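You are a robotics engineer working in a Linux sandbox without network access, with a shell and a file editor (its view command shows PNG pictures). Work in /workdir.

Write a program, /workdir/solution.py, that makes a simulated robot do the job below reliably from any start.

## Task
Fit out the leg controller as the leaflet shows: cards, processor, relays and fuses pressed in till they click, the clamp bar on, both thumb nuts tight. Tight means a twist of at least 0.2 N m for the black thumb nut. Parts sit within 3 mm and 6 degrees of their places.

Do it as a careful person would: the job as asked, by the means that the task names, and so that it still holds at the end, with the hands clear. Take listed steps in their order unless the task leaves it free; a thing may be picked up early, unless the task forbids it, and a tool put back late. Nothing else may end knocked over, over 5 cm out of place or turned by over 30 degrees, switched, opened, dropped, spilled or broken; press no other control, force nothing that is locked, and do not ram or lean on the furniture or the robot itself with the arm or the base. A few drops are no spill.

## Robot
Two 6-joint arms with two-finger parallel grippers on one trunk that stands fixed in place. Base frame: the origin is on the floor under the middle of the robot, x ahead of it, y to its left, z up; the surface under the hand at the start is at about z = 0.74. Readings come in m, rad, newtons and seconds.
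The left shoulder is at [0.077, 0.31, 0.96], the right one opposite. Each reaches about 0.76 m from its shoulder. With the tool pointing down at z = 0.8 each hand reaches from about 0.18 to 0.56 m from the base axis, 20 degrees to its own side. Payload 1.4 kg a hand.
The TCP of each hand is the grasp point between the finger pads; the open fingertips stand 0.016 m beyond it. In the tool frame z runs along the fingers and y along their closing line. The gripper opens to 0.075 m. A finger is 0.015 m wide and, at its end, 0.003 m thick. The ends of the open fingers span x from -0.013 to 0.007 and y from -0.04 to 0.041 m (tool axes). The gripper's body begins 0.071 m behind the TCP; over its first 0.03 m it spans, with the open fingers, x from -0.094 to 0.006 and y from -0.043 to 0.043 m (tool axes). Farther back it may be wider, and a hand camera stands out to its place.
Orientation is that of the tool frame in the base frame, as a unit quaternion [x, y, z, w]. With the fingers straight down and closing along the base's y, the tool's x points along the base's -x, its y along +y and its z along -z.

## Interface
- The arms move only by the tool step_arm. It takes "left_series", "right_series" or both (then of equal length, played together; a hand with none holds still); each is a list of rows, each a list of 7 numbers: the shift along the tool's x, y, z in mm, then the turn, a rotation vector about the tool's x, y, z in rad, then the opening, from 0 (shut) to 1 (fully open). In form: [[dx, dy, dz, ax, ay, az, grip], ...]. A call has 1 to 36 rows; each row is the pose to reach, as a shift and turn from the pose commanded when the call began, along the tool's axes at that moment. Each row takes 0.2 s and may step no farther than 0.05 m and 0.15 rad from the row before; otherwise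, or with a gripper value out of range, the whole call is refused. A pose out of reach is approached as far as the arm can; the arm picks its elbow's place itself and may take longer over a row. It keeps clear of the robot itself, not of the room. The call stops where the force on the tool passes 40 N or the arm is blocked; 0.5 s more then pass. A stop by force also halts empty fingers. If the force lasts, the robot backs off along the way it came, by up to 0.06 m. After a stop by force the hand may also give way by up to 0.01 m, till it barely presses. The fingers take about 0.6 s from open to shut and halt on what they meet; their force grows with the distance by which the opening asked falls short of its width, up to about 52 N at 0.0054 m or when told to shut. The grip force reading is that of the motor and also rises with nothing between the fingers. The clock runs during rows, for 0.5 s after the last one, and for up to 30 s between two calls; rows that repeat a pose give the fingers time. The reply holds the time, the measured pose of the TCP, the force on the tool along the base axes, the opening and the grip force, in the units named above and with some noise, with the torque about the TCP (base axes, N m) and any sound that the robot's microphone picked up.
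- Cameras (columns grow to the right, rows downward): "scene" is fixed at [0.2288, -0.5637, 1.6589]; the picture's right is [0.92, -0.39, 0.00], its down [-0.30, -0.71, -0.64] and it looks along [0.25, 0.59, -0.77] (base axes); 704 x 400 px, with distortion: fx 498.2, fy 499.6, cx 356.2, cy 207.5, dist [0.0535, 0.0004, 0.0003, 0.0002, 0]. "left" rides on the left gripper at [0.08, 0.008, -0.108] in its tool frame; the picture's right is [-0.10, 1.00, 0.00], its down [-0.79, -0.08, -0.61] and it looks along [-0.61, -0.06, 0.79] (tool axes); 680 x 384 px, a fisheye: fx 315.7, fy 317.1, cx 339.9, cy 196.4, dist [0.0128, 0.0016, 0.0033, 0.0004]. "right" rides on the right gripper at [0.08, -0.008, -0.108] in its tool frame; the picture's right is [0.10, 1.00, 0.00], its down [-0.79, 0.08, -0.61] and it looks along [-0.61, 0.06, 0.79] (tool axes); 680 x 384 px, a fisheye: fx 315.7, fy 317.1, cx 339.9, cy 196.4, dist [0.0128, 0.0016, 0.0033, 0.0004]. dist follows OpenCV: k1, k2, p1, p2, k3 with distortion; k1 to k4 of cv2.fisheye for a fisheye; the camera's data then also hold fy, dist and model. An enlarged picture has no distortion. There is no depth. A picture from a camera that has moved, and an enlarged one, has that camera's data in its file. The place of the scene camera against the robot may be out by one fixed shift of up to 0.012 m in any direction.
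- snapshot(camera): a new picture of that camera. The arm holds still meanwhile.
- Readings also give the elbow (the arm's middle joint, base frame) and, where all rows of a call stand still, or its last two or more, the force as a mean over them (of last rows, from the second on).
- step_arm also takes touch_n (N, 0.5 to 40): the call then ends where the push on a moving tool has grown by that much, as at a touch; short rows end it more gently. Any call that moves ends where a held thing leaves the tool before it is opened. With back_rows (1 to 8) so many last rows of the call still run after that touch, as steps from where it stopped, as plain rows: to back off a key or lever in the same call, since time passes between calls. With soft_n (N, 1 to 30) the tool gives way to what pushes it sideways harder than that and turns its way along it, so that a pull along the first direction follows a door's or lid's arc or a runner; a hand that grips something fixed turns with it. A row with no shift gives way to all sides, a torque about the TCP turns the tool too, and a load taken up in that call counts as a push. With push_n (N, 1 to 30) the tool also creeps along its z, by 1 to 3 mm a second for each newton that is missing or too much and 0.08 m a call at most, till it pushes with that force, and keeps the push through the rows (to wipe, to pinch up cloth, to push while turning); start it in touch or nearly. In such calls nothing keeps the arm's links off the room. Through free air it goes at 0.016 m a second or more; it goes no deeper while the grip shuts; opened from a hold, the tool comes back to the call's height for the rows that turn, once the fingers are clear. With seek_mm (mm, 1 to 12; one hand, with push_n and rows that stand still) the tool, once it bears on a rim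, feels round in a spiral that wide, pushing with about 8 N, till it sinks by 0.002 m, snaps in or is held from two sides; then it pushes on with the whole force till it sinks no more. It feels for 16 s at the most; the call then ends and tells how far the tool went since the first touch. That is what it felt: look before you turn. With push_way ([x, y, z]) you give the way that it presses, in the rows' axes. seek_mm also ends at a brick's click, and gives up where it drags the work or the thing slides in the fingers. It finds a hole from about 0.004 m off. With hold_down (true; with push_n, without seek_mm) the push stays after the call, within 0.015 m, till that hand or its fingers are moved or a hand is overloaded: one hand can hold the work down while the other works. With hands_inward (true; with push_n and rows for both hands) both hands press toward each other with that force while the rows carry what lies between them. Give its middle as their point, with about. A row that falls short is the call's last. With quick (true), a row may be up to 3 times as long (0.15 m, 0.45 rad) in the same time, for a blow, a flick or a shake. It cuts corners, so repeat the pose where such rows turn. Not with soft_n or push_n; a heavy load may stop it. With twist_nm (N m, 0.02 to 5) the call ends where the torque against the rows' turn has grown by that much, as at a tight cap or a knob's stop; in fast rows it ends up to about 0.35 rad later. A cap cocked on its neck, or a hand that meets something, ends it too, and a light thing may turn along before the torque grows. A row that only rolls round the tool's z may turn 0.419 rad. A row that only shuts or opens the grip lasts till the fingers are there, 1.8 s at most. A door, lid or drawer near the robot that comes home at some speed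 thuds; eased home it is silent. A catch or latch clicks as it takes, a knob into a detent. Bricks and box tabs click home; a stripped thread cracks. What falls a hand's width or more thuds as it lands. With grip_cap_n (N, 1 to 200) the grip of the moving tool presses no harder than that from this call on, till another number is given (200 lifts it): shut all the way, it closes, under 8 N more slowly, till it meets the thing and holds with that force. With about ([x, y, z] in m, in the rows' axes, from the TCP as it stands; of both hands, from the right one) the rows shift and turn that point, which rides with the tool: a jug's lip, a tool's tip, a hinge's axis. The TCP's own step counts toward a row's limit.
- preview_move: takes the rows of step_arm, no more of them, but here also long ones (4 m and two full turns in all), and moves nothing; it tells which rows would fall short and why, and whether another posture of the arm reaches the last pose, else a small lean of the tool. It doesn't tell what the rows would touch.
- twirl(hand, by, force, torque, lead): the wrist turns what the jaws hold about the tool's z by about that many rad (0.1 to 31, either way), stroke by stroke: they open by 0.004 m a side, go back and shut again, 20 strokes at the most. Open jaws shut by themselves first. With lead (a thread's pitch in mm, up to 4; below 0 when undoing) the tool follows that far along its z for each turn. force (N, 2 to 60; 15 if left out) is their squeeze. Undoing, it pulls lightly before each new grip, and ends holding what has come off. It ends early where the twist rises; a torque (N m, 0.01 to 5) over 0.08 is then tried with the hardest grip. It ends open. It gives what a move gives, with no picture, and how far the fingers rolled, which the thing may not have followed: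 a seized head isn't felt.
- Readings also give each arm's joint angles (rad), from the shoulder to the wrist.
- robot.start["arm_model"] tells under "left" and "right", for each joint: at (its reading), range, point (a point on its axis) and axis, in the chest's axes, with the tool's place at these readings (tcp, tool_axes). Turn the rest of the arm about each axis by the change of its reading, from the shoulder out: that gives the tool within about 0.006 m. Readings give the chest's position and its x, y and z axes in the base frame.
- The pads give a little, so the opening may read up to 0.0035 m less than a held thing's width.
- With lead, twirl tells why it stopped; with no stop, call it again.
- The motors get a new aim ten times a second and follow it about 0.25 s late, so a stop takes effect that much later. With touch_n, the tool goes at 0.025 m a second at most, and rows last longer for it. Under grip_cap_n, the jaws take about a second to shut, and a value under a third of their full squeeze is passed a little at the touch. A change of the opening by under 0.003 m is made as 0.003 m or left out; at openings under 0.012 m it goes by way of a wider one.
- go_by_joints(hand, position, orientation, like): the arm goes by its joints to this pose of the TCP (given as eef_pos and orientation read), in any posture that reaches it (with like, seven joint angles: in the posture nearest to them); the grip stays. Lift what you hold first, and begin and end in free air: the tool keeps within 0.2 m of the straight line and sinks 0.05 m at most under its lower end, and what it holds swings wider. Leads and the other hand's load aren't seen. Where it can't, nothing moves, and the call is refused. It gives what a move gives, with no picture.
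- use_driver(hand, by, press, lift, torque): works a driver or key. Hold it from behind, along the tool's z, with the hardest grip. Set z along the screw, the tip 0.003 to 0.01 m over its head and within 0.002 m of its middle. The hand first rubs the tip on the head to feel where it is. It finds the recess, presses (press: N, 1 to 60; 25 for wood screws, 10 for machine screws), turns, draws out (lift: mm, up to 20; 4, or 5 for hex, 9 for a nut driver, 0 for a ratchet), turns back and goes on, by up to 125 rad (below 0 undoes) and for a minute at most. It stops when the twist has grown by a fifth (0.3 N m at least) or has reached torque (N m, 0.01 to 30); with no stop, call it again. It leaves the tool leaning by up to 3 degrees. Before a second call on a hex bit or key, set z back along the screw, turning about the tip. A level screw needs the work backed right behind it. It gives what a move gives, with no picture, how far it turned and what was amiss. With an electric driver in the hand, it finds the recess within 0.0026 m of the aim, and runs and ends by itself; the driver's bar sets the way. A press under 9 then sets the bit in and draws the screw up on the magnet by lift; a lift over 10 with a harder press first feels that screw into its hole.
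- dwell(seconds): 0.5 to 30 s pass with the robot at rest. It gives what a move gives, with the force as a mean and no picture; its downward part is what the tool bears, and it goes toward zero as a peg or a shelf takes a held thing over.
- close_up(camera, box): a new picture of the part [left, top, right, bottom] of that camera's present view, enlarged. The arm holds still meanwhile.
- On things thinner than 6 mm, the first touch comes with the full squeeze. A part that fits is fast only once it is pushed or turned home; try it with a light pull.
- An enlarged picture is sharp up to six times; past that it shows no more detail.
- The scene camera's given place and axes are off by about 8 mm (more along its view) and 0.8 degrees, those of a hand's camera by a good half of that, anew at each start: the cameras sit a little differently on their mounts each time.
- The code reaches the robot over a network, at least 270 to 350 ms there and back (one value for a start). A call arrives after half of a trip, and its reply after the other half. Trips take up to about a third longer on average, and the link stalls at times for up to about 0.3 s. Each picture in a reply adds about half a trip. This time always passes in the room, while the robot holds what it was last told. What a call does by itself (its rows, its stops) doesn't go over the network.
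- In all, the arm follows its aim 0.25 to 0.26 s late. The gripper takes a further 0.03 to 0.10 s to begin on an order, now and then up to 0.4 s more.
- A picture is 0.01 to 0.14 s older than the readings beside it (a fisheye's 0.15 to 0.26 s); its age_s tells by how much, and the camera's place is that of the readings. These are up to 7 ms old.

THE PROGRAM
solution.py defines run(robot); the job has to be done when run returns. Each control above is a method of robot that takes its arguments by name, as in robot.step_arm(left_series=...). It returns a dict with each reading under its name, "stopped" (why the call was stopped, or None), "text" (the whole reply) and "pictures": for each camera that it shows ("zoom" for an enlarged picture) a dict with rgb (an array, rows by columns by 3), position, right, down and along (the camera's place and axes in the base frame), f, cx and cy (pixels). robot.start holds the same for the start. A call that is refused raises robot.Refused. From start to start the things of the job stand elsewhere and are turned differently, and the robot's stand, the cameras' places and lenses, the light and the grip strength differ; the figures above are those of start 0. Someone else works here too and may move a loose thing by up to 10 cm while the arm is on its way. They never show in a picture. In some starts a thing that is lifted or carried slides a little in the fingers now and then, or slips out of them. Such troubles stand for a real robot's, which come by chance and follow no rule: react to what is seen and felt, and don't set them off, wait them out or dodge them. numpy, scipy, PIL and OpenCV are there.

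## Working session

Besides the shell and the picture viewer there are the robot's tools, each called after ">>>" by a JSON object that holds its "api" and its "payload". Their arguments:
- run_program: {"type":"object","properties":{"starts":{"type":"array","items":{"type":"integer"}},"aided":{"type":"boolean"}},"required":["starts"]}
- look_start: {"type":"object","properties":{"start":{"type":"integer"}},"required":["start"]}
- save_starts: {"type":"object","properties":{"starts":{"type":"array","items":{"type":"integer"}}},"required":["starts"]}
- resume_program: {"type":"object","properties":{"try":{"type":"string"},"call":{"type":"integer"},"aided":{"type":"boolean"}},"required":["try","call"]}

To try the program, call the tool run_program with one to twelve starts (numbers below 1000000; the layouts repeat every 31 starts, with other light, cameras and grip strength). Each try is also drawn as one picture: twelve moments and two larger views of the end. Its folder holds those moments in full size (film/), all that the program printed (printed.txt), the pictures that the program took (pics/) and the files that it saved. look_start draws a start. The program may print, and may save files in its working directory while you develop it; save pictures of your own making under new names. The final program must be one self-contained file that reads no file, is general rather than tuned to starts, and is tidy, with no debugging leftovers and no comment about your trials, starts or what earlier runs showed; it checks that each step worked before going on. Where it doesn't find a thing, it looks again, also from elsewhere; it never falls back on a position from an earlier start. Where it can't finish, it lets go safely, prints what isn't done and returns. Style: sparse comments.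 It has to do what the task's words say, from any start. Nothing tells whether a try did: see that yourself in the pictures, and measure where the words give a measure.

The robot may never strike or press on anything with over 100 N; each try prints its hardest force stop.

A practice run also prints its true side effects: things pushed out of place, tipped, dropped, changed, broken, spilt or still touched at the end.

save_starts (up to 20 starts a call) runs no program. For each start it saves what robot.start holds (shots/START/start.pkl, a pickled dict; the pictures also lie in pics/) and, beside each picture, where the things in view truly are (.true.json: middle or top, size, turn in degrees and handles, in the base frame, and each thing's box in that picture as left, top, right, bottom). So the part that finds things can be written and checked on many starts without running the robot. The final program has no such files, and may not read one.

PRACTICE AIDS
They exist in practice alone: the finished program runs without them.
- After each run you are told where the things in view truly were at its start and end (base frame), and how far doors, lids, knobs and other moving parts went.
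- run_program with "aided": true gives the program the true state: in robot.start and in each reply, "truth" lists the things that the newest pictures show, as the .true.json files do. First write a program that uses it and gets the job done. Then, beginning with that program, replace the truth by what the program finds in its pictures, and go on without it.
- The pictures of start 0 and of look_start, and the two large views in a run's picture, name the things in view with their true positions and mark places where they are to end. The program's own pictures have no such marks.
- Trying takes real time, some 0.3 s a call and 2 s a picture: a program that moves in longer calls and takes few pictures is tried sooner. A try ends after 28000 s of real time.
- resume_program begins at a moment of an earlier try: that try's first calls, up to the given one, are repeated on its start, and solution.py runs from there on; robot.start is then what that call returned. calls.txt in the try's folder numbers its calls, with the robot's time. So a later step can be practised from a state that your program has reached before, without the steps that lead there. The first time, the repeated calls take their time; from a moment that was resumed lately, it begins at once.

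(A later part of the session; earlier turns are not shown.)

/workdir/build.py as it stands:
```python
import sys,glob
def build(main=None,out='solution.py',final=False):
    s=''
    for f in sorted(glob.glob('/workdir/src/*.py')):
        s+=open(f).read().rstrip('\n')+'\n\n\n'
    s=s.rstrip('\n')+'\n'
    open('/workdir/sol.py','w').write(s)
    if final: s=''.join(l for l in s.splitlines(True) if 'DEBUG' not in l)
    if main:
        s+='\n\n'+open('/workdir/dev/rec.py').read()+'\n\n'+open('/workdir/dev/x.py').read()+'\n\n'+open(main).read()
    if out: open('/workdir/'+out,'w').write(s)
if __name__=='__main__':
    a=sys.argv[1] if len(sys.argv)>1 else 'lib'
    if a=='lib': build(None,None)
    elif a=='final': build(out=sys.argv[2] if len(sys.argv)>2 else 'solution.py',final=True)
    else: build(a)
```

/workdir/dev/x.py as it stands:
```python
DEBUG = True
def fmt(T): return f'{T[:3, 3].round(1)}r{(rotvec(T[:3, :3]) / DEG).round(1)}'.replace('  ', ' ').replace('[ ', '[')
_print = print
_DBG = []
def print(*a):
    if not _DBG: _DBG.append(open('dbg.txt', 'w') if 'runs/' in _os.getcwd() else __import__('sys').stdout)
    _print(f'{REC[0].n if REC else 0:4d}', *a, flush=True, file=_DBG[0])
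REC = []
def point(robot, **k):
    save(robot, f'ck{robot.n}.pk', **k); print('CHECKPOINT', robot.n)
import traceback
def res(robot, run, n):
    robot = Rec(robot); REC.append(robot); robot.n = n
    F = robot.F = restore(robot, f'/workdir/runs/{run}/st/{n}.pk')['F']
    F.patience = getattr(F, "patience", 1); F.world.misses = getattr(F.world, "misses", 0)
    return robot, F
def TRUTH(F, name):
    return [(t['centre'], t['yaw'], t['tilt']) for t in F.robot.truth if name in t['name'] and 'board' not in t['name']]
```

```bash
cd /workdir && dev/sm 078 30 | grep -v twists; grep -h -B6 -A4 'force' runs/078_start203/dbg.txt | sed 's/  */ /g' | cut -c1-200 | head -40; grep -c 'pick cost True' runs/078_*/dbg.txt | tr '\n' ' '; grep touched runs/078_*/dbg.txt | cut -c1-120
```

```text
== 078_start188: 76 116 154 209 262 374 435 490 543 600 655 693 882 1248  1960s
 332 TROUBLE Trouble the relay is not home 
1249 END []
== 078_start191: 73 111 150 206 248 306 366 409 485 546 606 661 862 1096  1750s
1097 END []
== 078_start192: 70 105 140 194 265 321 377 413 469 524 577 613 802 1084  1822s
 889 TROUBLE Awkward the thumb nut does not go onto its stud 
1085 END []
== 078_start194: 72 110 147 201 309 377 433 512 588 644 700 738 909 1178  1823s
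 249 TROUBLE Trouble the fingers did not get round the processor 
 314 TROUBLE Lost the relay is not where it was 
1179 END []
== 078_start198: 74 116 168 242 339 397 455 511 567 623 705 746 1036 1225  1947s
 828 TROUBLE Awkward the thumb nut does not go onto its stud 
1226 END []
== 078_start200: 73 111 403 488 530 590 646 703 805 881 961 999 1169 1578  2637s
 264 TROUBLE Awkward the motor card does not find its slots 
 283 TROUBLE Lost the motor card is not where it was 
 407 TROUBLE Lost the motor card is not where it was 
1186 TROUBLE Shifted the chassis is not where it was 
1262 TROUBLE Awkward the thumb nut does not go onto its stud 
1579 END []
== 078_start201: 73 112 152 230 272 348 409 484 542 696 793 848 1036 1357  2052s
 569 TROUBLE Trouble the green fuse does not show as expected 
 579 TROUBLE Trouble the green fuse does not show as expected 
1358 END []
== 078_start203: 72 105 144 181 236 292 345 422 482 539 789 844 1026 1233  2064s
 564 TROUBLE Trouble the yellow fuse does not show as expected 
 686 TROUBLE Awkward the yellow fuse does not find its slots 
1234 END []
== 078_start206: 99 137 195 251 288 342 421 481 538 613 682 723 999 1191  1871s
 815 TROUBLE Awkward the thumb nut does not go onto its stud 
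1192 END []
== 078_start209: 72 110 164 224 262 335 375 432 494 552 608 667 916 1127  1742s
 935 TROUBLE Awkward the thumb nut is held awkwardly 
1128 END []
== 078_start232: 91 132 170 225 264 321 374 457 545 676 796 852 1042 1326  2134s
 470 TROUBLE Trouble the fingers did not get round the orange fuse 
 681 TROUBLE Trouble the yellow fuse cannot be gripped 
1327 END []
== 078_start240: 73 108 161 218 345 385 463 520 578 632 688 744 963 1166  1943s
 286 TROUBLE Trouble the processor is not home 
 984 TROUBLE Awkward the thumb nut is held awkwardly 
1167 END []
 820 anchored [ 0.1 1.1 -1.4] 0.3
 821 hold 0.58 0.68 301 [0.2 0.1 -0.1]r[-0. 0.9 0. ] 19.1
 821 offset [1.4 1.4 22.2]r[4.6 0.4 -0.3]
 825 hold 0.65 0.65 298 19.1
 825 offset [-1.2 3.7 30.4]r[0. 0.3 -0.1]
 834 landed [0.1 1.1 22.2]r[0.4 -0.1 -0. ] [0, 0]
 835 ! stopped in row 2 (left hand): the force on the tool passed its limit at 40 N (the readings are from after the stop); the commanded pose is now the measured one None
 836 anchored [-0.2 -0.5 0.1] 0.2
 837 hold 0.6 0.61 275 19.1
 837 offset [-0.4 0.2 1.7]r[0.3 0.8 0.3]
 842 pushed? 0.38 0.39 [1.8 1.7 0.5]
runs/078_start188/dbg.txt:0 runs/078_start191/dbg.txt:0 runs/078_start192/dbg.txt:1 runs/078_start194/dbg.txt:0 runs/078_start198/dbg.txt:1 runs/078_start200/dbg.txt:0 runs/078_start201/dbg.txt:1 runs/078_start203/dbg.txt:0 runs/078_start206/dbg.txt:0 runs/078_start209/dbg.txt:1 runs/078_start232/dbg.txt:1 runs/078_start240/dbg.txt:1 
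```

```bash
cd /workdir && W=150 dev/lg 078_start203 795 845 | grep -v 'pushed?'; grep -n "def lay_bar" -A32 src/70_job.py; python3 -m dev.lz 078_start203 825 837 4 v
```

```text
 802 miss [-0.7 -0.5 -0.5]
 803 shut 18.8 20.0
 804 lifted [ 1.51 -0.28 -1.14] [ 3.01 -0.5 6.32]
 806 bring left 1.1 1.1 False
 808 offset [-2.9 0.4 41.8]r[-0.3 1. 0.9]
 811 offset [0.3 -0.7 27. ]r[-0.4 0.3 -0.2]
 818 landed [0.8 1.1 22. ]r[0.7 -0.1 -0.1] [0, 0]
 821 offset [1.4 1.4 22.2]r[4.6 0.4 -0.3]
 825 offset [-1.2 3.7 30.4]r[0. 0.3 -0.1]
 834 landed [0.1 1.1 22.2]r[0.4 -0.1 -0. ] [0, 0]
 835 ! stopped in row 2 (left hand): the force on the tool passed its limit at 40 N (the readings are from after the stop); the commanded pose is now 
 837 offset [-0.4 0.2 1.7]r[0.3 0.8 0.3]
 844 inspect clamp bar 0.61 0 [513.7 51.4 813.4]r[-2. 1.3 -92.5] 3 [ 0.6 -0.8 1. ]
 844 stands [0.5 -0.4 3.1]r[-2.1 -0.5 0.2]
 844 time clamp bar 1368 80
196:    def lay_bar(self, part, seat):
197-        """Put the bar down over both studs."""
198-        arm = part.arm
199-        for aside in (0, 0, 2.5, -2.5, 5, -5):
200-            self.land(part, seat, [aside, 0])
201-            arm.feel(8, 3)
202-            height = self.watch(part, seat)[2]
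203-            if 3 < height < part.kind.travel - 4:
204-                self.bear(part, seat, [0, 0, 0], 6)
205-                height = self.watch(part, seat)[2]
206-                arm.relax()
207-            ends = apply(self.to_seat(part, seat), [(x, 0, 0) for x, _ in POSTS])
208-            if height < 7 and ends[:, 2].max() < 11:
209-                return
210-            self.withdraw(arm, EZ, part.kind.travel + 22 - min(ends[:, 2]))
211-        self.failed[BARS].append((arm.hand, inv(part.held)))
212-        raise Trouble('the clamp bar does not go over the studs')
213-
214-    def start_nut(self, part, seat):
215-        """Slip a nut over the end of its stud."""
216-        arm, aside = part.arm, np.zeros(2)
217-        for _ in range(4):
218-            self.land(part, seat, aside)
219-            self.bear(part, seat, [*aside, part.kind.travel - 2], 5)
220-            arm.feel(8, 3)
221-            *off, height = self.watch(part, seat, track=False)
222-            if (norm(off) < 3.5 and 0 < height < part.kind.travel - 2.5) or not self.lift_off(part, seat):
223-                return
224-            aside = self.random.uniform(-1.2, 1.2, 2)
225-        raise Awkward('the thumb nut does not go onto its stud')
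226-
227-    def nut_height(self, part, seat, arm):
228-        """Look how high a nut stands on its stud."""
826 step_arm [('left', array([522.6,  87.4, 843.2]), [1.7, -1.2, -0.5], 19.1, 0.803)] None
827 step_arm [('left', array([522.3,  86.3, 843.2]), [0.2, -1.2, -1.0], 19.1, 0.801)] None
828 step_arm [('left', array([521.4,  85.2, 839.7]), [6.2, -3.3, 0.6], 19.1, 0.84)] None
829 step_arm [('left', array([521.4,  84.8, 839.3]), [2.8, -0.5, 0.1], 19.1, 0.845)] None
830 step_arm [('left', array([522.2,  83.8, 843.7]), [-2.9, 1.5, -0.5], 19.1, 0.822)] None
831 step_arm [('left', array([522.3,  83.3, 842.1]), [5.5, -1.9, 0.2], 19.1, 0.831)] None
832 step_arm [('left', array([522.3,  83.5, 841.7]), [0.0, 0.2, 0.7], 19.1, 0.831)] None
833 step_arm [('left', array([522.3,  83.5, 841.6]), [3.2, -1.3, 1.8], 19.1, 0.836)] None
834 step_arm [('left', array([522.6,  84. , 840.8]), [3.2, -0.8, 5.3], 19.1, 0.836)] None
835 step_arm [('left', array([520.2,  84.4, 821.3]), [-0.4, 0.1, 0.5], 19.1, 0.908)] stopped in row 2 (left hand): the force on the tool passed its limit at 40 N (the readings are from after the stop); the commanded pose is now the measured one
836 go_by_joints [('left', array([520.4,  84.9, 821.2]), [-1.7, 0.2, -0.3], 19.1, 0.908)] None
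```

```bash
cd /workdir && W=150 dev/lg 078_start200 111 420 | grep -v 'pushed?' | head -75; W=150 dev/lg 078_start200 1169 1200
```

```text
 111 time motor card 252 32
 111 rise 0.4 1.2 [ 1. -1. 5.]
 116 inspect motor card 0.7 0.27 [440.2 322.6 763.2]r[-9.8 85.2 -16.7] 0 [ 0.3 -0.2 -0.6]
 116 cost 11.6
 116 pick cost False 1.1
 116 plan motor card ('left', '[-11. 0. 34.]r[0. 90. 0.]', 44.0, '[473.4 323.6 777.2]r[6.8 173.9 -26. ]')
 125 miss [-0.2 0.6 -0.5]
 126 shut 43.0 44.0
 127 lifted [ 0.16 0.36 -1.07] [2.29 0.31 4.35]
 129 bring left inf 8.3 ('[3. 0. 4.]r[0. 0. 180.]', '[545.1 71.3 879.4]r[-85.4 53.5 -43. ]')
 141 miss [0.4 0.9 0.4]
 142 shut 43.0 44.0
 147 bring right inf 12.4 ('[3.9 -9.4 49.1]r[100.8 -100.8 41.8]', '[324.9 0.9 864.5]r[-34.3 -121.9 -79.6]')
 159 miss [-0.7 -0.9 -0.2]
 160 shut 8.7 10.2
 165 bring left 3.4 3.4 False
 167 offset [-3.4 -4.7 37.2]r[0.3 -0.6 -0.5]
 171 offset [1. -0.2 18.4]r[0.4 -0.4 0.1]
 175 landed [1.2 0.1 9.5]r[-0.5 -0.2 0.1] [0. 0.]
 178 offset [-0. -0. 9.5]r[-0.6 -0.4 0.3]
 182 offset [0.1 -1.9 9.2]r[-1.1 -0.9 0.2]
 182 rests 1.9 1.7
 189 offset [0.5 -2.9 19.3]r[0.2 -0.3 -0.2]
 195 landed [0.9 -0.3 7.5]r[-0.6 -0. -0.1] [0.74 0.67]
 198 offset [0.1 -0.5 7.4]r[-0.8 -0.3 0.3]
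 202 offset [-0.4 -1.9 7.5]r[-1.9 -1.4 -1.3]
 202 rests 0.2 0.2
 209 offset [0.8 -2. 21. ]r[0.2 -0.4 -0.2]
 214 landed [3.4 0.3 7.7]r[-0.3 -0.4 0.2] [0.99 0.61]
 217 offset [2.7 0.5 7.3]r[-0.7 -0.9 0.4]
 221 offset [1.9 -1.5 7.5]r[-2. -1.2 -0.7]
 221 rests 0.0 0.0
 228 offset [-0.6 -1.8 19.5]r[0.1 -0.2 -0.3]
 233 landed [2.4 1.4 7.4]r[-0.4 -0.4 0.1] [0.46 1.3 ]
 236 offset [1.2 1.5 7.3]r[-0.6 -0.5 0.2]
 240 offset [0.6 0.7 7.2]r[-1.1 -0.6 0.1]
 240 rests -0.0 -0.0
 247 offset [0.7 -2.1 20.2]r[0.1 -0.2 -0. ]
 253 landed [2.1 0.3 7.3]r[-0.2 -0.3 0.2] [ 1.13 -0.03]
 256 offset [0.8 -0.8 7.2]r[-0.3 -0.4 0.3]
 260 offset [0.9 -1.8 7.1]r[-0.8 -0.8 0.5]
 260 rests -0.1 -0.1
 264 TROUBLE Awkward the motor card does not find its slots 
 281 inspect motor card 0.1 0.64 [362.8 224. 749.1]r[1.4 9.4 -29.5] 179 [-10.5 -0.6 -1.9]
 283 inspect motor card 0.07 0.8 [373.8 215.1 761.7]r[-132.6 33.3 82.2] 116 [-14.4 -0. -12.7]
 283 TROUBLE Lost the motor card is not where it was 
 297 inspect motor card 0.56 0.2 [513.3 212.6 754.6]r[-4.8 -95.1 -4. ] 1 [-0.1 -0.1 -0.5]
 297 cost 10.9
 297 pick cost False 0.4
 297 plan motor card ('left', '[21.8 0. 25.9]r[-0. -105. -0.]', 30.2, '[485.6 215.4 775.4]r[7.6 159.6 -1.7]')
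 305 miss [ 0.1 -0.1 0.6]
 306 shut 28.8 30.2
 307 lifted [-0.38 0.11 -1.14] [ 2.08 -0.4 4.78]
 309 bring left inf 9.2 ('[-1.3 0. 0.7]r[0. -15. -0.]', '[390. -62.1 855.1]r[-68.2 -126.7 -44.7]')
 321 miss [ 0.6 -0.2 -0.4]
 322 shut 43.0 44.0
 327 bring right inf 4.5 ('[3.9 5.5 46.1]r[110.4 -110.4 29.6]', '[464. 19. 876.6]r[37.7 -137.2 -103.9]')
 338 miss [-0.6 -0.3 -0.2]
 339 shut 9.2 10.2
 344 bring left 0.7 0.7 False
 346 offset [-1.4 -4.3 34.5]r[0.3 -0.7 -0.6]
 349 offset [0.2 1. 17.2]r[0.5 -0. 0.2]
 354 landed [1.4 0.7 10.6]r[0. -0.1 0.1] [0. 0.]
 357 offset [-0.5 3.4 7.1]r[0.7 0.2 0.2]
 361 offset [-2.1 2. 6.8]r[-0. 0.5 -0.1]
 361 rests -0.4 -0.4
 368 offset [2.1 -3.1 20. ]r[0.1 -0.3 0.2]
 374 landed [2.2 -1.9 7.2]r[-0.5 -0.2 -0. ] [ 1.79 -1.32]
 377 offset [1.5 -3. 7.2]r[-0.5 -0.4 0.1]
 381 offset [0. -3.3 7.2]r[-0.8 0.3 -0.2]
 381 rests -0.0 -0.0
 388 offset [1. -3.3 19.1]r[0.2 -0.2 -0.5]
 395 landed [1.6 -0. 7.9]r[-0.2 0.2 0.1] [ 1.7 -0.52]
 398 offset [0.5 -0.5 5.6]r[-0.2 -0. 0.1]
 399 ! None snap
1169 nut [0.1 0.3 0.8]r[-0. -0.2 -0. ]
1169 time thumb nut 1829 117
1173 inspect thumb nut 0.51 0.5 [627.8 233.4 746. ]r[28.7 -72. 141.5] 1 [ 2.8 0.8 -1.1]
1173 cost 102.4
1173 pick cost False 0.8
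1173 plan thumb nut ('left', '[9.6 -5.5 16.1]r[-125.6 33.7 96.4]', 25.4, '[624.3 224.5 764.9]r[82.8 124.6 10.9]')
1175 pushed? 0.14 0.28 [ 6.2 -3.2 -3.7]
1178 pushed? 0.36 0.35 [ 3.5 -3.2 -7.3]
1182 miss [ 0.1 0. -0.1]
1183 shut 24.2 25.4
1184 lifted [-0.14 0.23 -0.99] [ 3.1 -0.38 6.48]
1186 pushed? 0.19 0.32 [ 1.7 -3.7 -0.6]
1186 TROUBLE Shifted the chassis is not where it was 
1191 pushed? 0.42 0.41 [ 4. -0.7 1.7]
1191 recover 0.43 254 [0. 0.1 -0.1]r[0.5 0.2 0.1]
1193 recover 0.58 201 [-0.3 -0.2 0. ]r[-0.5 0.1 -0.1]
1194 bring left 16.2 16.2 False
1197 pushed? 0.41 0.4 [-1.3 -2.1 0.2]
1197 offset [4.7 8.9 39. ]r[0.7 -0.5 0. ]
```

```bash
cd /workdir && python3 build.py final && python3 -m dev.lint solution.py && cp solution.py old/final_079.py && mkdir -p old/src_079 && cp src/*.py old/src_079/ && diff old/final_074.py solution.py; awk 'length>120' solution.py | wc -l
```

```text
never read: set()
3107 lines
twice: [] []
1880c1880
< def face_grasps(kind, number, axis, ranges, cost):
---
> def face_grasps(kind, twist, number, axis, ranges, cost):
1889c1889
<         R = frame(rot(across * k * 15 * DEG) @ np.roll(across, 1), side * across)
---
>         R = frame(rot(across * (k * 15 + twist) * DEG) @ np.roll(across, 1), side * across)
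1913,1914c1913,1915
< def grasps_of(kind):
<     return Grasps.joined([face_grasps(kind, number, *face) for number, face in enumerate(kind.faces)])
---
> def grasps_of(kind, fine=False):
>     return Grasps.joined([face_grasps(kind, twist, number, *face) for number, face in enumerate(kind.faces)
>                           for twist in ((0, -5, 5) if fine else (0,))])
2132c2133
<     def __init__(self, arms, heights, kind, seats, failed=()):
---
>     def __init__(self, arms, heights, kind, seats, failed, fine):
2134c2135
<         self.grasps = grasps_of(kind)
---
>         self.grasps = grasps_of(kind, fine)
2456a2458,2459
>         if arm.joints_at(goal)[0][2] < 0.45:
>             raise Trouble(f'the arm would have to stretch too far for the {kind.name}')
2687,2688c2690,2694
<     def set_down(self, part):
<         """Lay a held part on a clear spot of the table, on a side that it stays on if that can be."""
---
>     def set_down(self, part, for_other=False):
>         """Lay a held part on a clear spot of the table, if need be within the other hand's reach.
> 
>         If that can be, it is laid on a side that it stays on.
>         """
2700c2706,2708
<         for room, lift in itertools.product((60, 30, 10), (0, 5, 10)):
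---
>         shared = spots[np.linalg.norm((spots - ARM_BASE[self.other(arm).hand])[:, :2], axis=1) < 520]
>         choices = [shared, spots] if for_other else [spots]
>         for choice, room, lift in itertools.product(choices, (60, 30, 10), (0, 5, 10)):
2703c2711
<             clear = spots[heights.above(spots[:, None] + ring, 8).min(1) > 0]
---
>             clear = choice[heights.above(choice[:, None] + ring, 8).min(1) > 0]
2728c2736
<     def route(self, part, seats):
---
>     def route(self, part, seats, fine=False):
2730c2738
<                      self.failed[part.kind])
---
>                      self.failed[part.kind], fine)
2743a2752,2764
>     def plan_pick(self, part, seats):
>         """The arm and grasp to pick a part up with, from a finer choice of grasps if it is hard to get at."""
>         heights = self.heights(part)
>         part.T = heights.settled(part.model, part.T)
>         plans = [(np.inf, None, None)]
>         for fine in (False, True):
>             arm, grasp = self.route(part, seats, fine).start(part, heights, part.tried)
>             if arm:
>                 plans.insert(0, (pick_costs(arm, heights, part.T @ grasp.T[None], grasp.width[None])[0][0], arm, grasp))
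>             if plans[0][0] < 5:
>                 break
>         return min(plans, key=lambda plan: plan[0])[1:]
> 
2746,2748c2767
<             heights = self.heights(part)
<             part.T = heights.settled(part.model, part.T)
<             arm, grasp = self.route(part, seats).start(part, heights, part.tried)
---
>             arm, grasp = self.plan_pick(part, seats)
3030a3050,3054
>         world, hands = self.world, np.vstack([self.cloud(arm, arm.pose[None])[0] for arm in self.arms])
>         touched = [(board, T) for board, T in world.marks()
>                    if board is not CHASSIS and board.distance(apply(inv(T), hands)).min() < 2]
>         for board, _ in touched:
>             world.estimate.loosen(board, 15, 5)
3045c3069,3070
<                 self.set_down(part)
---
>                 direct = self.route(part, self.free_seats(part.kind)).direct
>                 self.set_down(part, start_over or direct[self.other(part.arm)].min() + 3 < direct[part.arm].min())
3047a3073,3074
>         for _, T in touched:
>             self.search_near(T[:3, 3], 130)
0
```

>>> {"api": "run_program", "payload": {"starts": [182,184,185,186,187,189,190,193,195,196,197,263]}}

```text
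start 182: the program ran to its end; ended at 2459 s after 1104 calls; force stops 0; side effects: none; picture: runs/079_start182/film.png
truly, at the start (base frame, m): leg controller chassis middle [0.474, 0.112, 0.785], turned 159.0 degrees; orange clamp bar middle [0.539, 0.389, 0.763], turned -80.0 degrees; purple motor card middle [0.46, 0.457, 0.775], turned -80.0 degrees; purple motor card middle [0.47, 0.403, 0.775], turned -79.0 degrees; purple motor card middle [0.489, 0.381, 0.762], turned -79.0 degrees; purple motor card middle [0.49, 0.292, 0.775], turned -80.0 degrees; yellow blade fuse middle [0.461, -0.289, 0.755], turned 148.0 degrees; green blade fuse middle [0.547, -0.039, 0.749], turned 135.0 degrees; orange blade fuse middle [0.413, -0.174, 0.756], turned -167.0 degrees; red blade fuse middle [0.497, -0.126, 0.755], turned 127.0 degrees; blue power relay middle [0.591, -0.194, 0.762], turned 176.0 degrees; blue power relay middle [0.511, -0.303, 0.762], turned -94.0 degrees; red processor module middle [0.486, -0.025, 0.753], turned -113.0 degrees; black thumb nut middle [0.43, 0.505, 0.751], turned 126.0 degrees; black thumb nut middle [0.621, 0.284, 0.758], turned 159.0 degrees; fuse and relay board middle [0.53, -0.18, 0.753], turned -90.0 degrees
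truly, at the end (base frame, m): leg controller chassis middle [0.474, 0.112, 0.785], turned 159.0 degrees; orange clamp bar middle [0.46, 0.072, 0.814], turned -21.0 degrees; purple motor card middle [0.44, 0.08, 0.787], turned 159.0 degrees; purple motor card middle [0.507, 0.054, 0.787], turned 159.0 degrees; purple motor card middle [0.473, 0.067, 0.787], turned 159.0 degrees; purple motor card middle [0.406, 0.093, 0.787], turned 159.0 degrees; yellow blade fuse middle [0.583, 0.11, 0.78], turned -21.0 degrees; green blade fuse middle [0.559, 0.12, 0.78], turned -21.0 degrees; orange blade fuse middle [0.535, 0.129, 0.78], turned 159.0 degrees; red blade fuse middle [0.51, 0.138, 0.78], turned 159.0 degrees; blue power relay middle [0.395, 0.183, 0.781], turned 159.0 degrees; blue power relay middle [0.43, 0.17, 0.781], turned -21.0 degrees; red processor module middle [0.471, 0.153, 0.776], turned 159.0 degrees; black thumb nut middle [0.366, 0.109, 0.825], turned -42.0 degrees; black thumb nut middle [0.552, 0.036, 0.825], turned 113.0 degrees; motor card board middle [0.532, 0.387, 0.753], turned -80.0 degrees
The leg controller is fitted out.

start 184: the program ran to its end; ended at 2505 s after 1144 calls; force stops 0; side effects: none; picture: runs/079_start184/film.png
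truly, at the start (base frame, m): leg controller chassis middle [0.521, 0.049, 0.785], turned 79.0 degrees; orange clamp bar middle [0.588, 0.33, 0.763], turned -90.0 degrees; purple motor card middle [0.522, 0.411, 0.775], turned -90.0 degrees; purple motor card middle [0.522, 0.355, 0.775], turned -90.0 degrees; purple motor card middle [0.463, 0.316, 0.75], turned 180.0 degrees; purple motor card middle [0.463, 0.27, 0.752], turned 174.0 degrees; yellow blade fuse middle [0.544, -0.361, 0.752], turned -90.0 degrees; green blade fuse middle [0.545, -0.229, 0.755], turned 108.0 degrees; orange blade fuse middle [0.591, -0.269, 0.755], turned 48.0 degrees; red blade fuse middle [0.479, -0.129, 0.755], turned 165.0 degrees; blue power relay middle [0.615, -0.117, 0.762], turned 92.0 degrees; blue power relay middle [0.62, -0.358, 0.762], turned -84.0 degrees; red processor module middle [0.605, -0.158, 0.764], turned -90.0 degrees; black thumb nut middle [0.502, 0.452, 0.758], turned -63.0 degrees; black thumb nut middle [0.628, 0.229, 0.758], turned -30.0 degrees; motor card board middle [0.58, 0.33, 0.753], turned -90.0 degrees
truly, at the end (base frame, m): leg controller chassis middle [0.521, 0.049, 0.785], turned 79.0 degrees; orange clamp bar middle [0.479, 0.057, 0.814], turned 79.0 degrees; purple motor card middle [0.49, 0.113, 0.787], turned 79.0 degrees; purple motor card middle [0.483, 0.077, 0.787], turned 79.0 degrees; purple motor card middle [0.477, 0.042, 0.787], turned 79.0 degrees; purple motor card middle [0.47, 0.006, 0.787], turned 79.0 degrees; yellow blade fuse middle [0.539, -0.058, 0.78], turned 79.0 degrees; green blade fuse middle [0.544, -0.032, 0.78], turned 79.0 degrees; orange blade fuse middle [0.549, -0.007, 0.78], turned 79.0 degrees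; red blade fuse middle [0.553, 0.019, 0.78], turned -101.0 degrees; blue power relay middle [0.57, 0.103, 0.782], turned 79.0 degrees; blue power relay middle [0.576, 0.141, 0.781], turned 79.0 degrees; red processor module middle [0.561, 0.06, 0.776], turned 79.0 degrees; black thumb nut middle [0.498, 0.155, 0.825], turned -80.0 degrees; black thumb nut middle [0.461, -0.041, 0.825], turned -168.0 degrees; motor card board middle [0.579, 0.33, 0.753], turned -90.0 degrees
The leg controller is fitted out.

start 185: the program ran to its end; ended at 2537 s after 1126 calls; force stops 0; side effects: none; picture: runs/079_start185/film.png
truly, at the start (base frame, m): leg controller chassis middle [0.514, -0.035, 0.785], turned -93.0 degrees; orange clamp bar middle [0.538, 0.23, 0.763], turned -90.0 degrees; purple motor card middle [0.472, 0.312, 0.775], turned -90.0 degrees; purple motor card middle [0.472, 0.256, 0.775], turned -90.0 degrees; purple motor card middle [0.472, 0.2, 0.775], turned -90.0 degrees; purple motor card middle [0.491, 0.176, 0.762], turned -90.0 degrees; yellow blade fuse middle [0.587, -0.319, 0.755], turned 24.0 degrees; green blade fuse middle [0.446, -0.175, 0.744], turned 91.0 degrees; orange blade fuse middle [0.572, -0.189, 0.75], turned 91.0 degrees; red blade fuse middle [0.449, -0.267, 0.755], turned 69.0 degrees; blue power relay middle [0.533, -0.474, 0.751], turned 78.0 degrees; blue power relay middle [0.477, -0.454, 0.762], turned -73.0 degrees; red processor module middle [0.555, -0.258, 0.764], turned -90.0 degrees; black thumb nut middle [0.582, 0.3, 0.758], turned 97.0 degrees; black thumb nut middle [0.647, 0.103, 0.747], turned 74.0 degrees; fuse and relay board middle [0.53, -0.33, 0.753], turned -90.0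 degrees
truly, at the end (base frame, m): leg controller chassis middle [0.514, -0.035, 0.785], turned -93.0 degrees; orange clamp bar middle [0.556, -0.037, 0.814], turned -93.0 degrees; purple motor card middle [0.555, -0.058, 0.787], turned -93.0 degrees; purple motor card middle [0.559, 0.014, 0.787], turned -93.0 degrees; purple motor card middle [0.557, -0.022, 0.787], turned -93.0 degrees; purple motor card middle [0.553, -0.094, 0.787], turned -93.0 degrees; yellow blade fuse middle [0.482, 0.069, 0.78], turned -93.0 degrees; green blade fuse middle [0.48, 0.043, 0.78], turned 87.0 degrees; orange blade fuse middle [0.479, 0.017, 0.78], turned -93.0 degrees; red blade fuse middle [0.477, -0.009, 0.78], turned -93.0 degrees; blue power relay middle [0.471, -0.133, 0.781], turned -93.0 degrees; blue power relay middle [0.474, -0.095, 0.782], turned 87.0 degrees; red processor module middle [0.475, -0.051, 0.776], turned -93.0 degrees; black thumb nut middle [0.561, 0.063, 0.825], turned 53.0 degrees; black thumb nut middle [0.551, -0.137, 0.825], turned -40.0 degrees; fuse and relay board middle [0.53, -0.33, 0.753], turned -90.0 degrees
The leg controller is fitted out.

start 186: the program ran to its end; ended at 2853 s after 1241 calls; force stops 0; side effects: none; picture: runs/079_start186/film.png
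truly, at the start (base frame, m): leg controller chassis middle [0.47, 0.054, 0.785], turned 34.0 degrees; orange clamp bar middle [0.538, 0.33, 0.763], turned -90.0 degrees; purple motor card middle [0.472, 0.411, 0.775], turned -90.0 degrees; purple motor card middle [0.472, 0.355, 0.775], turned -90.0 degrees; purple motor card middle [0.503, 0.297, 0.765], turned 102.0 degrees; purple motor card middle [0.434, 0.219, 0.756], turned 62.0 degrees; yellow blade fuse middle [0.637, -0.267, 0.756], turned 0.0 degrees; green blade fuse middle [0.447, -0.171, 0.755], turned 55.0 degrees; orange blade fuse middle [0.599, -0.319, 0.755], turned 21.0 degrees; red blade fuse middle [0.508, -0.223, 0.755], turned 147.0 degrees; blue power relay middle [0.409, -0.282, 0.751], turned 71.0 degrees; blue power relay middle [0.43, -0.372, 0.751], turned -57.0 degrees; red processor module middle [0.556, -0.156, 0.764], turned -90.0 degrees; black thumb nut middle [0.646, 0.341, 0.747], turned -87.0 degrees; black thumb nut middle [0.582, 0.403, 0.758], turned 71.0 degrees; fuse and relay board middle [0.53, -0.228, 0.753], turned -90.0 degrees
truly, at the end (base frame, m): leg controller chassis middle [0.47, 0.054, 0.785], turned 34.0 degrees; orange clamp bar middle [0.446, 0.089, 0.814], turned -146.0 degrees; purple motor card middle [0.404, 0.06, 0.787], turned 34.0 degrees; purple motor card middle [0.433, 0.08, 0.787], turned 34.0 degrees; purple motor card middle [0.463, 0.1, 0.787], turned 34.0 degrees; purple motor card middle [0.493, 0.12, 0.787], turned 34.0 degrees; yellow blade fuse middle [0.406, -0.035, 0.78], turned 34.0 degrees; green blade fuse middle [0.428, -0.02, 0.78], turned -146.0 degrees; orange blade fuse middle [0.449, -0.006, 0.78], turned 34.0 degrees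; red blade fuse middle [0.471, 0.009, 0.78], turned 34.0 degrees; blue power relay middle [0.574, 0.078, 0.781], turned -146.0 degrees; blue power relay middle [0.542, 0.057, 0.781], turned 34.0 degrees; red processor module middle [0.506, 0.032, 0.776], turned 34.0 degrees; black thumb nut middle [0.529, 0.144, 0.825], turned -15.0 degrees; black thumb nut middle [0.363, 0.033, 0.825], turned 148.0 degrees; motor card board middle [0.53, 0.33, 0.753], turned -90.0 degrees
The leg controller is fitted out.

start 187: the program ran to its end; ended at 2585 s after 1174 calls; force stops 0; side effects: none; picture: runs/079_start187/film.png
truly, at the start (base frame, m): leg controller chassis middle [0.497, -0.07, 0.785], turned 3.0 degrees; orange clamp bar middle [0.548, 0.226, 0.763], turned -92.0 degrees; purple motor card middle [0.484, 0.31, 0.775], turned -92.0 degrees; purple motor card middle [0.482, 0.254, 0.775], turned -92.0 degrees; purple motor card middle [0.481, 0.198, 0.775], turned -92.0 degrees; purple motor card middle [0.457, 0.11, 0.756], turned 1.0 degrees; yellow blade fuse middle [0.562, -0.362, 0.755], turned 100.0 degrees; green blade fuse middle [0.484, -0.219, 0.755], turned -176.0 degrees; orange blade fuse middle [0.475, -0.445, 0.755], turned -76.0 degrees; red blade fuse middle [0.458, -0.273, 0.755], turned -108.0 degrees; blue power relay middle [0.609, -0.494, 0.754], turned -59.0 degrees; blue power relay middle [0.413, -0.437, 0.751], turned 7.0 degrees; red processor module middle [0.537, -0.205, 0.762], turned -174.0 degrees; black thumb nut middle [0.505, 0.361, 0.752], turned 149.0 degrees; black thumb nut middle [0.621, 0.248, 0.758], turned 126.0 degrees; motor card board middle [0.54, 0.227, 0.753], turned -92.0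 degrees
truly, at the end (base frame, m): leg controller chassis middle [0.497, -0.069, 0.785], turned 2.0 degrees; orange clamp bar middle [0.496, -0.026, 0.814], turned -178.0 degrees; purple motor card middle [0.552, -0.025, 0.787], turned 2.0 degrees; purple motor card middle [0.444, -0.029, 0.787], turned 2.0 degrees; purple motor card middle [0.48, -0.027, 0.787], turned 2.0 degrees; purple motor card middle [0.516, -0.026, 0.787], turned 2.0 degrees; yellow blade fuse middle [0.397, -0.111, 0.78], turned 2.0 degrees; green blade fuse middle [0.423, -0.11, 0.78], turned 2.0 degrees; orange blade fuse middle [0.449, -0.109, 0.78], turned -178.0 degrees; red blade fuse middle [0.475, -0.108, 0.78], turned 2.0 degrees; blue power relay middle [0.599, -0.103, 0.781], turned -178.0 degrees; blue power relay middle [0.561, -0.105, 0.781], turned -178.0 degrees; red processor module middle [0.517, -0.106, 0.776], turned 2.0 degrees; black thumb nut middle [0.596, -0.023, 0.825], turned -49.0 degrees; black thumb nut middle [0.396, -0.031, 0.825], turned 66.0 degrees; fuse and relay board middle [0.53, -0.326, 0.753], turned -87.0 degrees
The leg controller is fitted out.

start 189: the program ran to its end; ended at 2677 s after 1211 calls; force stops 0; side effects: none; picture: runs/079_start189/film.png
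truly, at the start (base frame, m): leg controller chassis middle [0.528, 0.135, 0.785], turned -172.0 degrees; orange clamp bar middle [0.53, 0.385, 0.763], turned -85.0 degrees; purple motor card middle [0.457, 0.46, 0.775], turned -85.0 degrees; purple motor card middle [0.462, 0.405, 0.775], turned -85.0 degrees; purple motor card middle [0.467, 0.351, 0.776], turned -85.0 degrees; purple motor card middle [0.447, 0.324, 0.762], turned 95.0 degrees; yellow blade fuse middle [0.49, -0.317, 0.75], turned -94.0 degrees; green blade fuse middle [0.523, -0.16, 0.755], turned 2.0 degrees; orange blade fuse middle [0.592, -0.256, 0.755], turned 164.0 degrees; red blade fuse middle [0.55, -0.065, 0.755], turned 90.0 degrees; blue power relay middle [0.469, -0.235, 0.762], turned -17.0 degrees; blue power relay middle [0.583, -0.209, 0.762], turned 32.0 degrees; red processor module middle [0.555, -0.108, 0.764], turned -90.0 degrees; black thumb nut middle [0.576, 0.483, 0.758], turned 104.0 degrees; black thumb nut middle [0.431, 0.515, 0.753], turned -176.0 degrees; motor card board middle [0.522, 0.385, 0.753], turned -85.0 degrees
truly, at the end (base frame, m): leg controller chassis middle [0.527, 0.137, 0.785], turned -172.0 degrees; orange clamp bar middle [0.534, 0.096, 0.814], turned 8.0 degrees; purple motor card middle [0.513, 0.092, 0.787], turned -172.0 degrees; purple motor card middle [0.477, 0.087, 0.787], turned -172.0 degrees; purple motor card middle [0.584, 0.103, 0.787], turned -172.0 degrees; purple motor card middle [0.549, 0.097, 0.787], turned -172.0 degrees; yellow blade fuse middle [0.623, 0.189, 0.78], turned 8.0 degrees; green blade fuse middle [0.597, 0.185, 0.78], turned 8.0 degrees; orange blade fuse middle [0.571, 0.182, 0.78], turned 8.0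 degrees; red blade fuse middle [0.546, 0.178, 0.78], turned -172.0 degrees; blue power relay middle [0.461, 0.166, 0.781], turned -172.0 degrees; blue power relay middle [0.423, 0.16, 0.781], turned -172.0 degrees; red processor module middle [0.504, 0.172, 0.777], turned -172.0 degrees; black thumb nut middle [0.434, 0.081, 0.825], turned 47.0 degrees; black thumb nut middle [0.632, 0.11, 0.825], turned 1.0 degrees; motor card board middle [0.521, 0.385, 0.753], turned -84.0 degrees
The leg controller is fitted out.

start 190: the program ran to its end; ended at 2589 s after 1127 calls; force stops 0; side effects: none; picture: runs/079_start190/film.png
truly, at the start (base frame, m): leg controller chassis middle [0.566, 0.139, 0.785], turned -89.0 degrees; orange clamp bar middle [0.539, 0.425, 0.763], turned -91.0 degrees; purple motor card middle [0.474, 0.507, 0.775], turned -91.0 degrees; purple motor card middle [0.473, 0.451, 0.775], turned -91.0 degrees; purple motor card middle [0.465, 0.295, 0.752], turned -88.0 degrees; purple motor card middle [0.416, 0.353, 0.752], turned -1.0 degrees; yellow blade fuse middle [0.412, -0.252, 0.749], turned 168.0 degrees; green blade fuse middle [0.531, -0.019, 0.755], turned -112.0 degrees; orange blade fuse middle [0.591, -0.096, 0.755], turned -112.0 degrees; red blade fuse middle [0.449, -0.002, 0.755], turned 90.0 degrees; blue power relay middle [0.599, -0.237, 0.762], turned -97.0 degrees; blue power relay middle [0.47, -0.184, 0.762], turned -79.0 degrees; red processor module middle [0.514, -0.093, 0.764], turned 134.0 degrees; black thumb nut middle [0.475, 0.573, 0.753], turned 9.0 degrees; black thumb nut middle [0.598, 0.461, 0.758], turned -143.0 degrees; motor card board middle [0.531, 0.425, 0.753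], turned -91.0 degrees
truly, at the end (base frame, m): leg controller chassis middle [0.53, 0.147, 0.785], turned -89.0 degrees; orange clamp bar middle [0.571, 0.148, 0.814], turned 91.0 degrees; purple motor card middle [0.571, 0.164, 0.787], turned -89.0 degrees; purple motor card middle [0.57, 0.2, 0.787], turned -89.0 degrees; purple motor card middle [0.572, 0.128, 0.787], turned -89.0 degrees; purple motor card middle [0.572, 0.092, 0.787], turned -89.0 degrees; yellow blade fuse middle [0.489, 0.249, 0.78], turned 91.0 degrees; green blade fuse middle [0.49, 0.223, 0.78], turned 91.0 degrees; orange blade fuse middle [0.491, 0.197, 0.78], turned -89.0 degrees; red blade fuse middle [0.491, 0.171, 0.78], turned 91.0 degrees; blue power relay middle [0.493, 0.047, 0.781], turned -89.0 degrees; blue power relay middle [0.493, 0.085, 0.781], turned 91.0 degrees; red processor module middle [0.492, 0.129, 0.776], turned -89.0 degrees; black thumb nut middle [0.573, 0.048, 0.825], turned 41.0 degrees; black thumb nut middle [0.57, 0.248, 0.825], turned 31.0 degrees; motor card board middle [0.532, 0.425, 0.753], turned -91.0 degrees
The leg controller is fitted out.

start 193: the program ran to its end; ended at 2700 s after 1247 calls; force stops 0; side effects: none; picture: runs/079_start193/film.png
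truly, at the start (base frame, m): leg controller chassis middle [0.506, 0.054, 0.785], turned 171.0 degrees; orange clamp bar middle [0.517, 0.328, 0.763], turned -88.0 degrees; purple motor card middle [0.449, 0.408, 0.775], turned -88.0 degrees; purple motor card middle [0.451, 0.352, 0.775], turned -88.0 degrees; purple motor card middle [0.452, 0.296, 0.775], turned -88.0 degrees; purple motor card middle [0.437, 0.27, 0.76], turned 91.0 degrees; yellow blade fuse middle [0.536, -0.27, 0.755], turned 50.0 degrees; green blade fuse middle [0.489, -0.109, 0.755], turned 91.0 degrees; orange blade fuse middle [0.605, -0.262, 0.755], turned -19.0 degrees; red blade fuse middle [0.553, -0.194, 0.755], turned 41.0 degrees; blue power relay middle [0.503, -0.345, 0.762], turned -111.0 degrees; blue power relay middle [0.599, -0.32, 0.762], turned -48.0 degrees; red processor module middle [0.556, -0.115, 0.762], turned -125.0 degrees; black thumb nut middle [0.575, 0.32, 0.758], turned -76.0 degrees; black thumb nut middle [0.585, 0.41, 0.758], turned -73.0 degrees; motor card board middle [0.509, 0.328, 0.753], turned -88.0 degrees
truly, at the end (base frame, m): leg controller chassis middle [0.505, 0.054, 0.785], turned 171.0 degrees; orange clamp bar middle [0.499, 0.012, 0.814], turned 171.0 degrees; purple motor card middle [0.478, 0.016, 0.787], turned 171.0 degrees; purple motor card middle [0.549, 0.005, 0.787], turned 171.0 degrees; purple motor card middle [0.443, 0.022, 0.787], turned 171.0 degrees; purple motor card middle [0.514, 0.01, 0.787], turned 171.0 degrees; yellow blade fuse middle [0.612, 0.076, 0.78], turned -9.0 degrees; green blade fuse middle [0.586, 0.08, 0.78], turned -9.0 degrees; orange blade fuse middle [0.56, 0.084, 0.781], turned -9.0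 degrees; red blade fuse middle [0.535, 0.088, 0.78], turned -9.0 degrees; blue power relay middle [0.45, 0.102, 0.781], turned 171.0 degrees; blue power relay middle [0.412, 0.107, 0.781], turned 171.0 degrees; red processor module middle [0.493, 0.094, 0.776], turned 171.0 degrees; black thumb nut middle [0.4, 0.028, 0.825], turned -121.0 degrees; black thumb nut middle [0.597, -0.003, 0.825], turned -139.0 degrees; motor card board middle [0.509, 0.328, 0.753], turned -88.0 degrees
The leg controller is fitted out.

start 195: the program ran to its end; ended at 2821 s after 1278 calls; force stops 0; side effects: none; picture: runs/079_start195/film.png
truly, at the start (base frame, m): leg controller chassis middle [0.52, 0.05, 0.785], turned -90.0 degrees; orange clamp bar middle [0.554, 0.329, 0.763], turned -89.0 degrees; purple motor card middle [0.487, 0.409, 0.775], turned -89.0 degrees; purple motor card middle [0.488, 0.353, 0.775], turned -89.0 degrees; purple motor card middle [0.489, 0.297, 0.775], turned -89.0 degrees; purple motor card middle [0.49, 0.241, 0.775], turned -89.0 degrees; yellow blade fuse middle [0.451, -0.292, 0.755], turned -77.0 degrees; green blade fuse middle [0.483, -0.093, 0.75], turned 93.0 degrees; orange blade fuse middle [0.48, -0.379, 0.744], turned -85.0 degrees; red blade fuse middle [0.462, -0.232, 0.755], turned -27.0 degrees; blue power relay middle [0.507, -0.312, 0.762], turned 175.0 degrees; blue power relay middle [0.561, -0.369, 0.755], turned -102.0 degrees; red processor module middle [0.533, -0.202, 0.765], turned -169.0 degrees; black thumb nut middle [0.601, 0.418, 0.758], turned -11.0 degrees; black thumb nut middle [0.594, 0.32, 0.758], turned -176.0 degrees; motor card board middle [0.546, 0.328, 0.753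], turned -89.0 degrees
truly, at the end (base frame, m): leg controller chassis middle [0.518, 0.049, 0.785], turned -91.0 degrees; orange clamp bar middle [0.56, 0.049, 0.814], turned 89.0 degrees; purple motor card middle [0.56, 0.064, 0.787], turned -91.0 degrees; purple motor card middle [0.559, 0.028, 0.787], turned -91.0 degrees; purple motor card middle [0.561, 0.1, 0.787], turned -91.0 degrees; purple motor card middle [0.559, -0.008, 0.787], turned -91.0 degrees; yellow blade fuse middle [0.482, 0.152, 0.78], turned -91.0 degrees; green blade fuse middle [0.481, 0.126, 0.78], turned -91.0 degrees; orange blade fuse middle [0.481, 0.1, 0.78], turned -91.0 degrees; red blade fuse middle [0.481, 0.074, 0.78], turned -91.0 degrees; blue power relay middle [0.479, -0.012, 0.781], turned -91.0 degrees; blue power relay middle [0.478, -0.05, 0.781], turned 89.0 degrees; red processor module middle [0.48, 0.032, 0.776], turned -91.0 degrees; black thumb nut middle [0.558, -0.051, 0.825], turned -41.0 degrees; black thumb nut middle [0.562, 0.148, 0.825], turned 125.0 degrees; motor card board middle [0.546, 0.328, 0.753], turned -89.0 degrees
The leg controller is fitted out.

start 196: the program ran to its end; ended at 2536 s after 1127 calls; force stops 0; side effects: none; picture: runs/079_start196/film.png
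truly, at the start (base frame, m): leg controller chassis middle [0.513, 0.055, 0.785], turned 85.0 degrees; orange clamp bar middle [0.533, 0.338, 0.763], turned -84.0 degrees; purple motor card middle [0.459, 0.412, 0.775], turned -84.0 degrees; purple motor card middle [0.465, 0.356, 0.775], turned -84.0 degrees; purple motor card middle [0.47, 0.301, 0.775], turned -84.0 degrees; purple motor card middle [0.476, 0.245, 0.775], turned -84.0 degrees; yellow blade fuse middle [0.504, -0.3, 0.755], turned -131.0 degrees; green blade fuse middle [0.514, -0.193, 0.755], turned 7.0 degrees; orange blade fuse middle [0.429, -0.33, 0.75], turned -176.0 degrees; red blade fuse middle [0.455, -0.177, 0.755], turned 0.0 degrees; blue power relay middle [0.568, -0.338, 0.762], turned -79.0 degrees; blue power relay middle [0.571, -0.191, 0.762], turned -7.0 degrees; red processor module middle [0.547, -0.115, 0.762], turned 84.0 degrees; black thumb nut middle [0.632, 0.446, 0.747], turned -73.0 degrees; black thumb nut middle [0.423, 0.245, 0.75], turned 111.0 degrees; fuse and relay board middle [0.534, -0.229, 0.753], turned -85.0 degrees
truly, at the end (base frame, m): leg controller chassis middle [0.511, 0.055, 0.785], turned 85.0 degrees; orange clamp bar middle [0.47, 0.058, 0.814], turned -95.0 degrees; purple motor card middle [0.471, 0.079, 0.787], turned 85.0 degrees; purple motor card middle [0.468, 0.043, 0.787], turned 85.0 degrees; purple motor card middle [0.474, 0.115, 0.787], turned 85.0 degrees; purple motor card middle [0.465, 0.007, 0.787], turned 85.0 degrees; yellow blade fuse middle [0.54, -0.05, 0.78], turned 85.0 degrees; green blade fuse middle [0.542, -0.024, 0.78], turned 85.0 degrees; orange blade fuse middle [0.544, 0.002, 0.78], turned 85.0 degrees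; red blade fuse middle [0.547, 0.028, 0.78], turned -95.0 degrees; blue power relay middle [0.558, 0.151, 0.781], turned -95.0 degrees; blue power relay middle [0.554, 0.113, 0.781], turned -95.0 degrees; red processor module middle [0.55, 0.069, 0.776], turned 85.0 degrees; black thumb nut middle [0.461, -0.041, 0.825], turned 107.0 degrees; black thumb nut middle [0.478, 0.158, 0.825], turned 73.0 degrees; motor card board middle [0.525, 0.337, 0.753], turned -84.0 degrees
The leg controller is fitted out.

start 197: the program ran to its end; ended at 2702 s after 1192 calls; force stops 0; side effects: none; picture: runs/079_start197/film.png
truly, at the start (base frame, m): leg controller chassis middle [0.504, 0.055, 0.785], turned 159.0 degrees; orange clamp bar middle [0.526, 0.329, 0.763], turned -86.0 degrees; purple motor card middle [0.454, 0.405, 0.775], turned -85.0 degrees; purple motor card middle [0.459, 0.349, 0.775], turned -85.0 degrees; purple motor card middle [0.463, 0.293, 0.775], turned -85.0 degrees; purple motor card middle [0.446, 0.214, 0.758], turned 92.0 degrees; yellow blade fuse middle [0.451, -0.357, 0.755], turned -64.0 degrees; green blade fuse middle [0.463, -0.18, 0.755], turned 5.0 degrees; orange blade fuse middle [0.6, -0.115, 0.755], turned -19.0 degrees; red blade fuse middle [0.55, -0.195, 0.755], turned -2.0 degrees; blue power relay middle [0.601, -0.309, 0.762], turned 79.0 degrees; blue power relay middle [0.49, -0.355, 0.762], turned -104.0 degrees; red processor module middle [0.538, -0.119, 0.763], turned 138.0 degrees; black thumb nut middle [0.481, 0.458, 0.752], turned 178.0 degrees; black thumb nut middle [0.591, 0.223, 0.758], turned 47.0 degrees; motor card board middle [0.519, 0.328, 0.753], turned -86.0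 degrees
truly, at the end (base frame, m): leg controller chassis middle [0.504, 0.055, 0.785], turned 159.0 degrees; orange clamp bar middle [0.49, 0.015, 0.814], turned -21.0 degrees; purple motor card middle [0.47, 0.023, 0.787], turned 159.0 degrees; purple motor card middle [0.504, 0.01, 0.787], turned 159.0 degrees; purple motor card middle [0.436, 0.036, 0.787], turned 159.0 degrees; purple motor card middle [0.537, -0.003, 0.787], turned 159.0 degrees; yellow blade fuse middle [0.613, 0.054, 0.78], turned -21.0 degrees; green blade fuse middle [0.589, 0.063, 0.78], turned -21.0 degrees; orange blade fuse middle [0.565, 0.073, 0.78], turned -21.0 degrees; red blade fuse middle [0.54, 0.082, 0.78], turned 159.0 degrees; blue power relay middle [0.46, 0.113, 0.781], turned 159.0 degrees; blue power relay middle [0.425, 0.127, 0.782], turned 159.0 degrees; red processor module middle [0.501, 0.097, 0.776], turned 159.0 degrees; black thumb nut middle [0.583, -0.02, 0.825], turned -39.0 degrees; black thumb nut middle [0.396, 0.051, 0.825], turned 106.0 degrees; motor card board middle [0.519, 0.329, 0.753], turned -86.0 degrees
The leg controller is fitted out.

start 263: the program ran to its end; ended at 2789 s after 1221 calls; force stops 0; side effects: none; picture: runs/079_start263/film.png
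truly, at the start (base frame, m): leg controller chassis middle [0.494, -0.058, 0.785], turned -152.0 degrees; orange clamp bar middle [0.543, 0.228, 0.763], turned -91.0 degrees; purple motor card middle [0.48, 0.311, 0.775], turned -91.0 degrees; purple motor card middle [0.478, 0.255, 0.775], turned -91.0 degrees; purple motor card middle [0.477, 0.199, 0.775], turned -91.0 degrees; purple motor card middle [0.442, 0.094, 0.752], turned -116.0 degrees; yellow blade fuse middle [0.648, -0.302, 0.744], turned -8.0 degrees; green blade fuse middle [0.466, -0.28, 0.755], turned -13.0 degrees; orange blade fuse middle [0.604, -0.437, 0.755], turned -45.0 degrees; red blade fuse middle [0.525, -0.318, 0.755], turned -85.0 degrees; blue power relay middle [0.555, -0.501, 0.757], turned -92.0 degrees; blue power relay middle [0.467, -0.444, 0.762], turned -58.0 degrees; red processor module middle [0.555, -0.258, 0.764], turned -90.0 degrees; black thumb nut middle [0.458, 0.349, 0.758], turned -66.0 degrees; black thumb nut middle [0.597, 0.134, 0.758], turned -37.0 degrees; motor card board middle [0.535, 0.229, 0.753], turned -91.0 degrees
truly, at the end (base frame, m): leg controller chassis middle [0.493, -0.057, 0.785], turned -151.0 degrees; orange clamp bar middle [0.514, -0.094, 0.814], turned -151.0 degrees; purple motor card middle [0.527, -0.087, 0.787], turned -151.0 degrees; purple motor card middle [0.495, -0.103, 0.787], turned -151.0 degrees; purple motor card middle [0.464, -0.121, 0.787], turned -151.0 degrees; purple motor card middle [0.558, -0.069, 0.787], turned -151.0 degrees; yellow blade fuse middle [0.565, 0.025, 0.78], turned 29.0 degrees; green blade fuse middle [0.542, 0.013, 0.78], turned -151.0 degrees; orange blade fuse middle [0.519, 0.0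, 0.78], turned -151.0 degrees; red blade fuse middle [0.496, -0.012, 0.781], turned 29.0 degrees; blue power relay middle [0.387, -0.071, 0.781], turned 29.0 degrees; blue power relay middle [0.421, -0.053, 0.781], turned -151.0 degrees; red processor module middle [0.459, -0.032, 0.776], turned -151.0 degrees; black thumb nut middle [0.601, -0.046, 0.825], turned -68.0 degrees; black thumb nut middle [0.426, -0.142, 0.825], turned -147.0 degrees; fuse and relay board middle [0.53, -0.33, 0.753], turned -90.0 degrees
The leg controller is fitted out.
```

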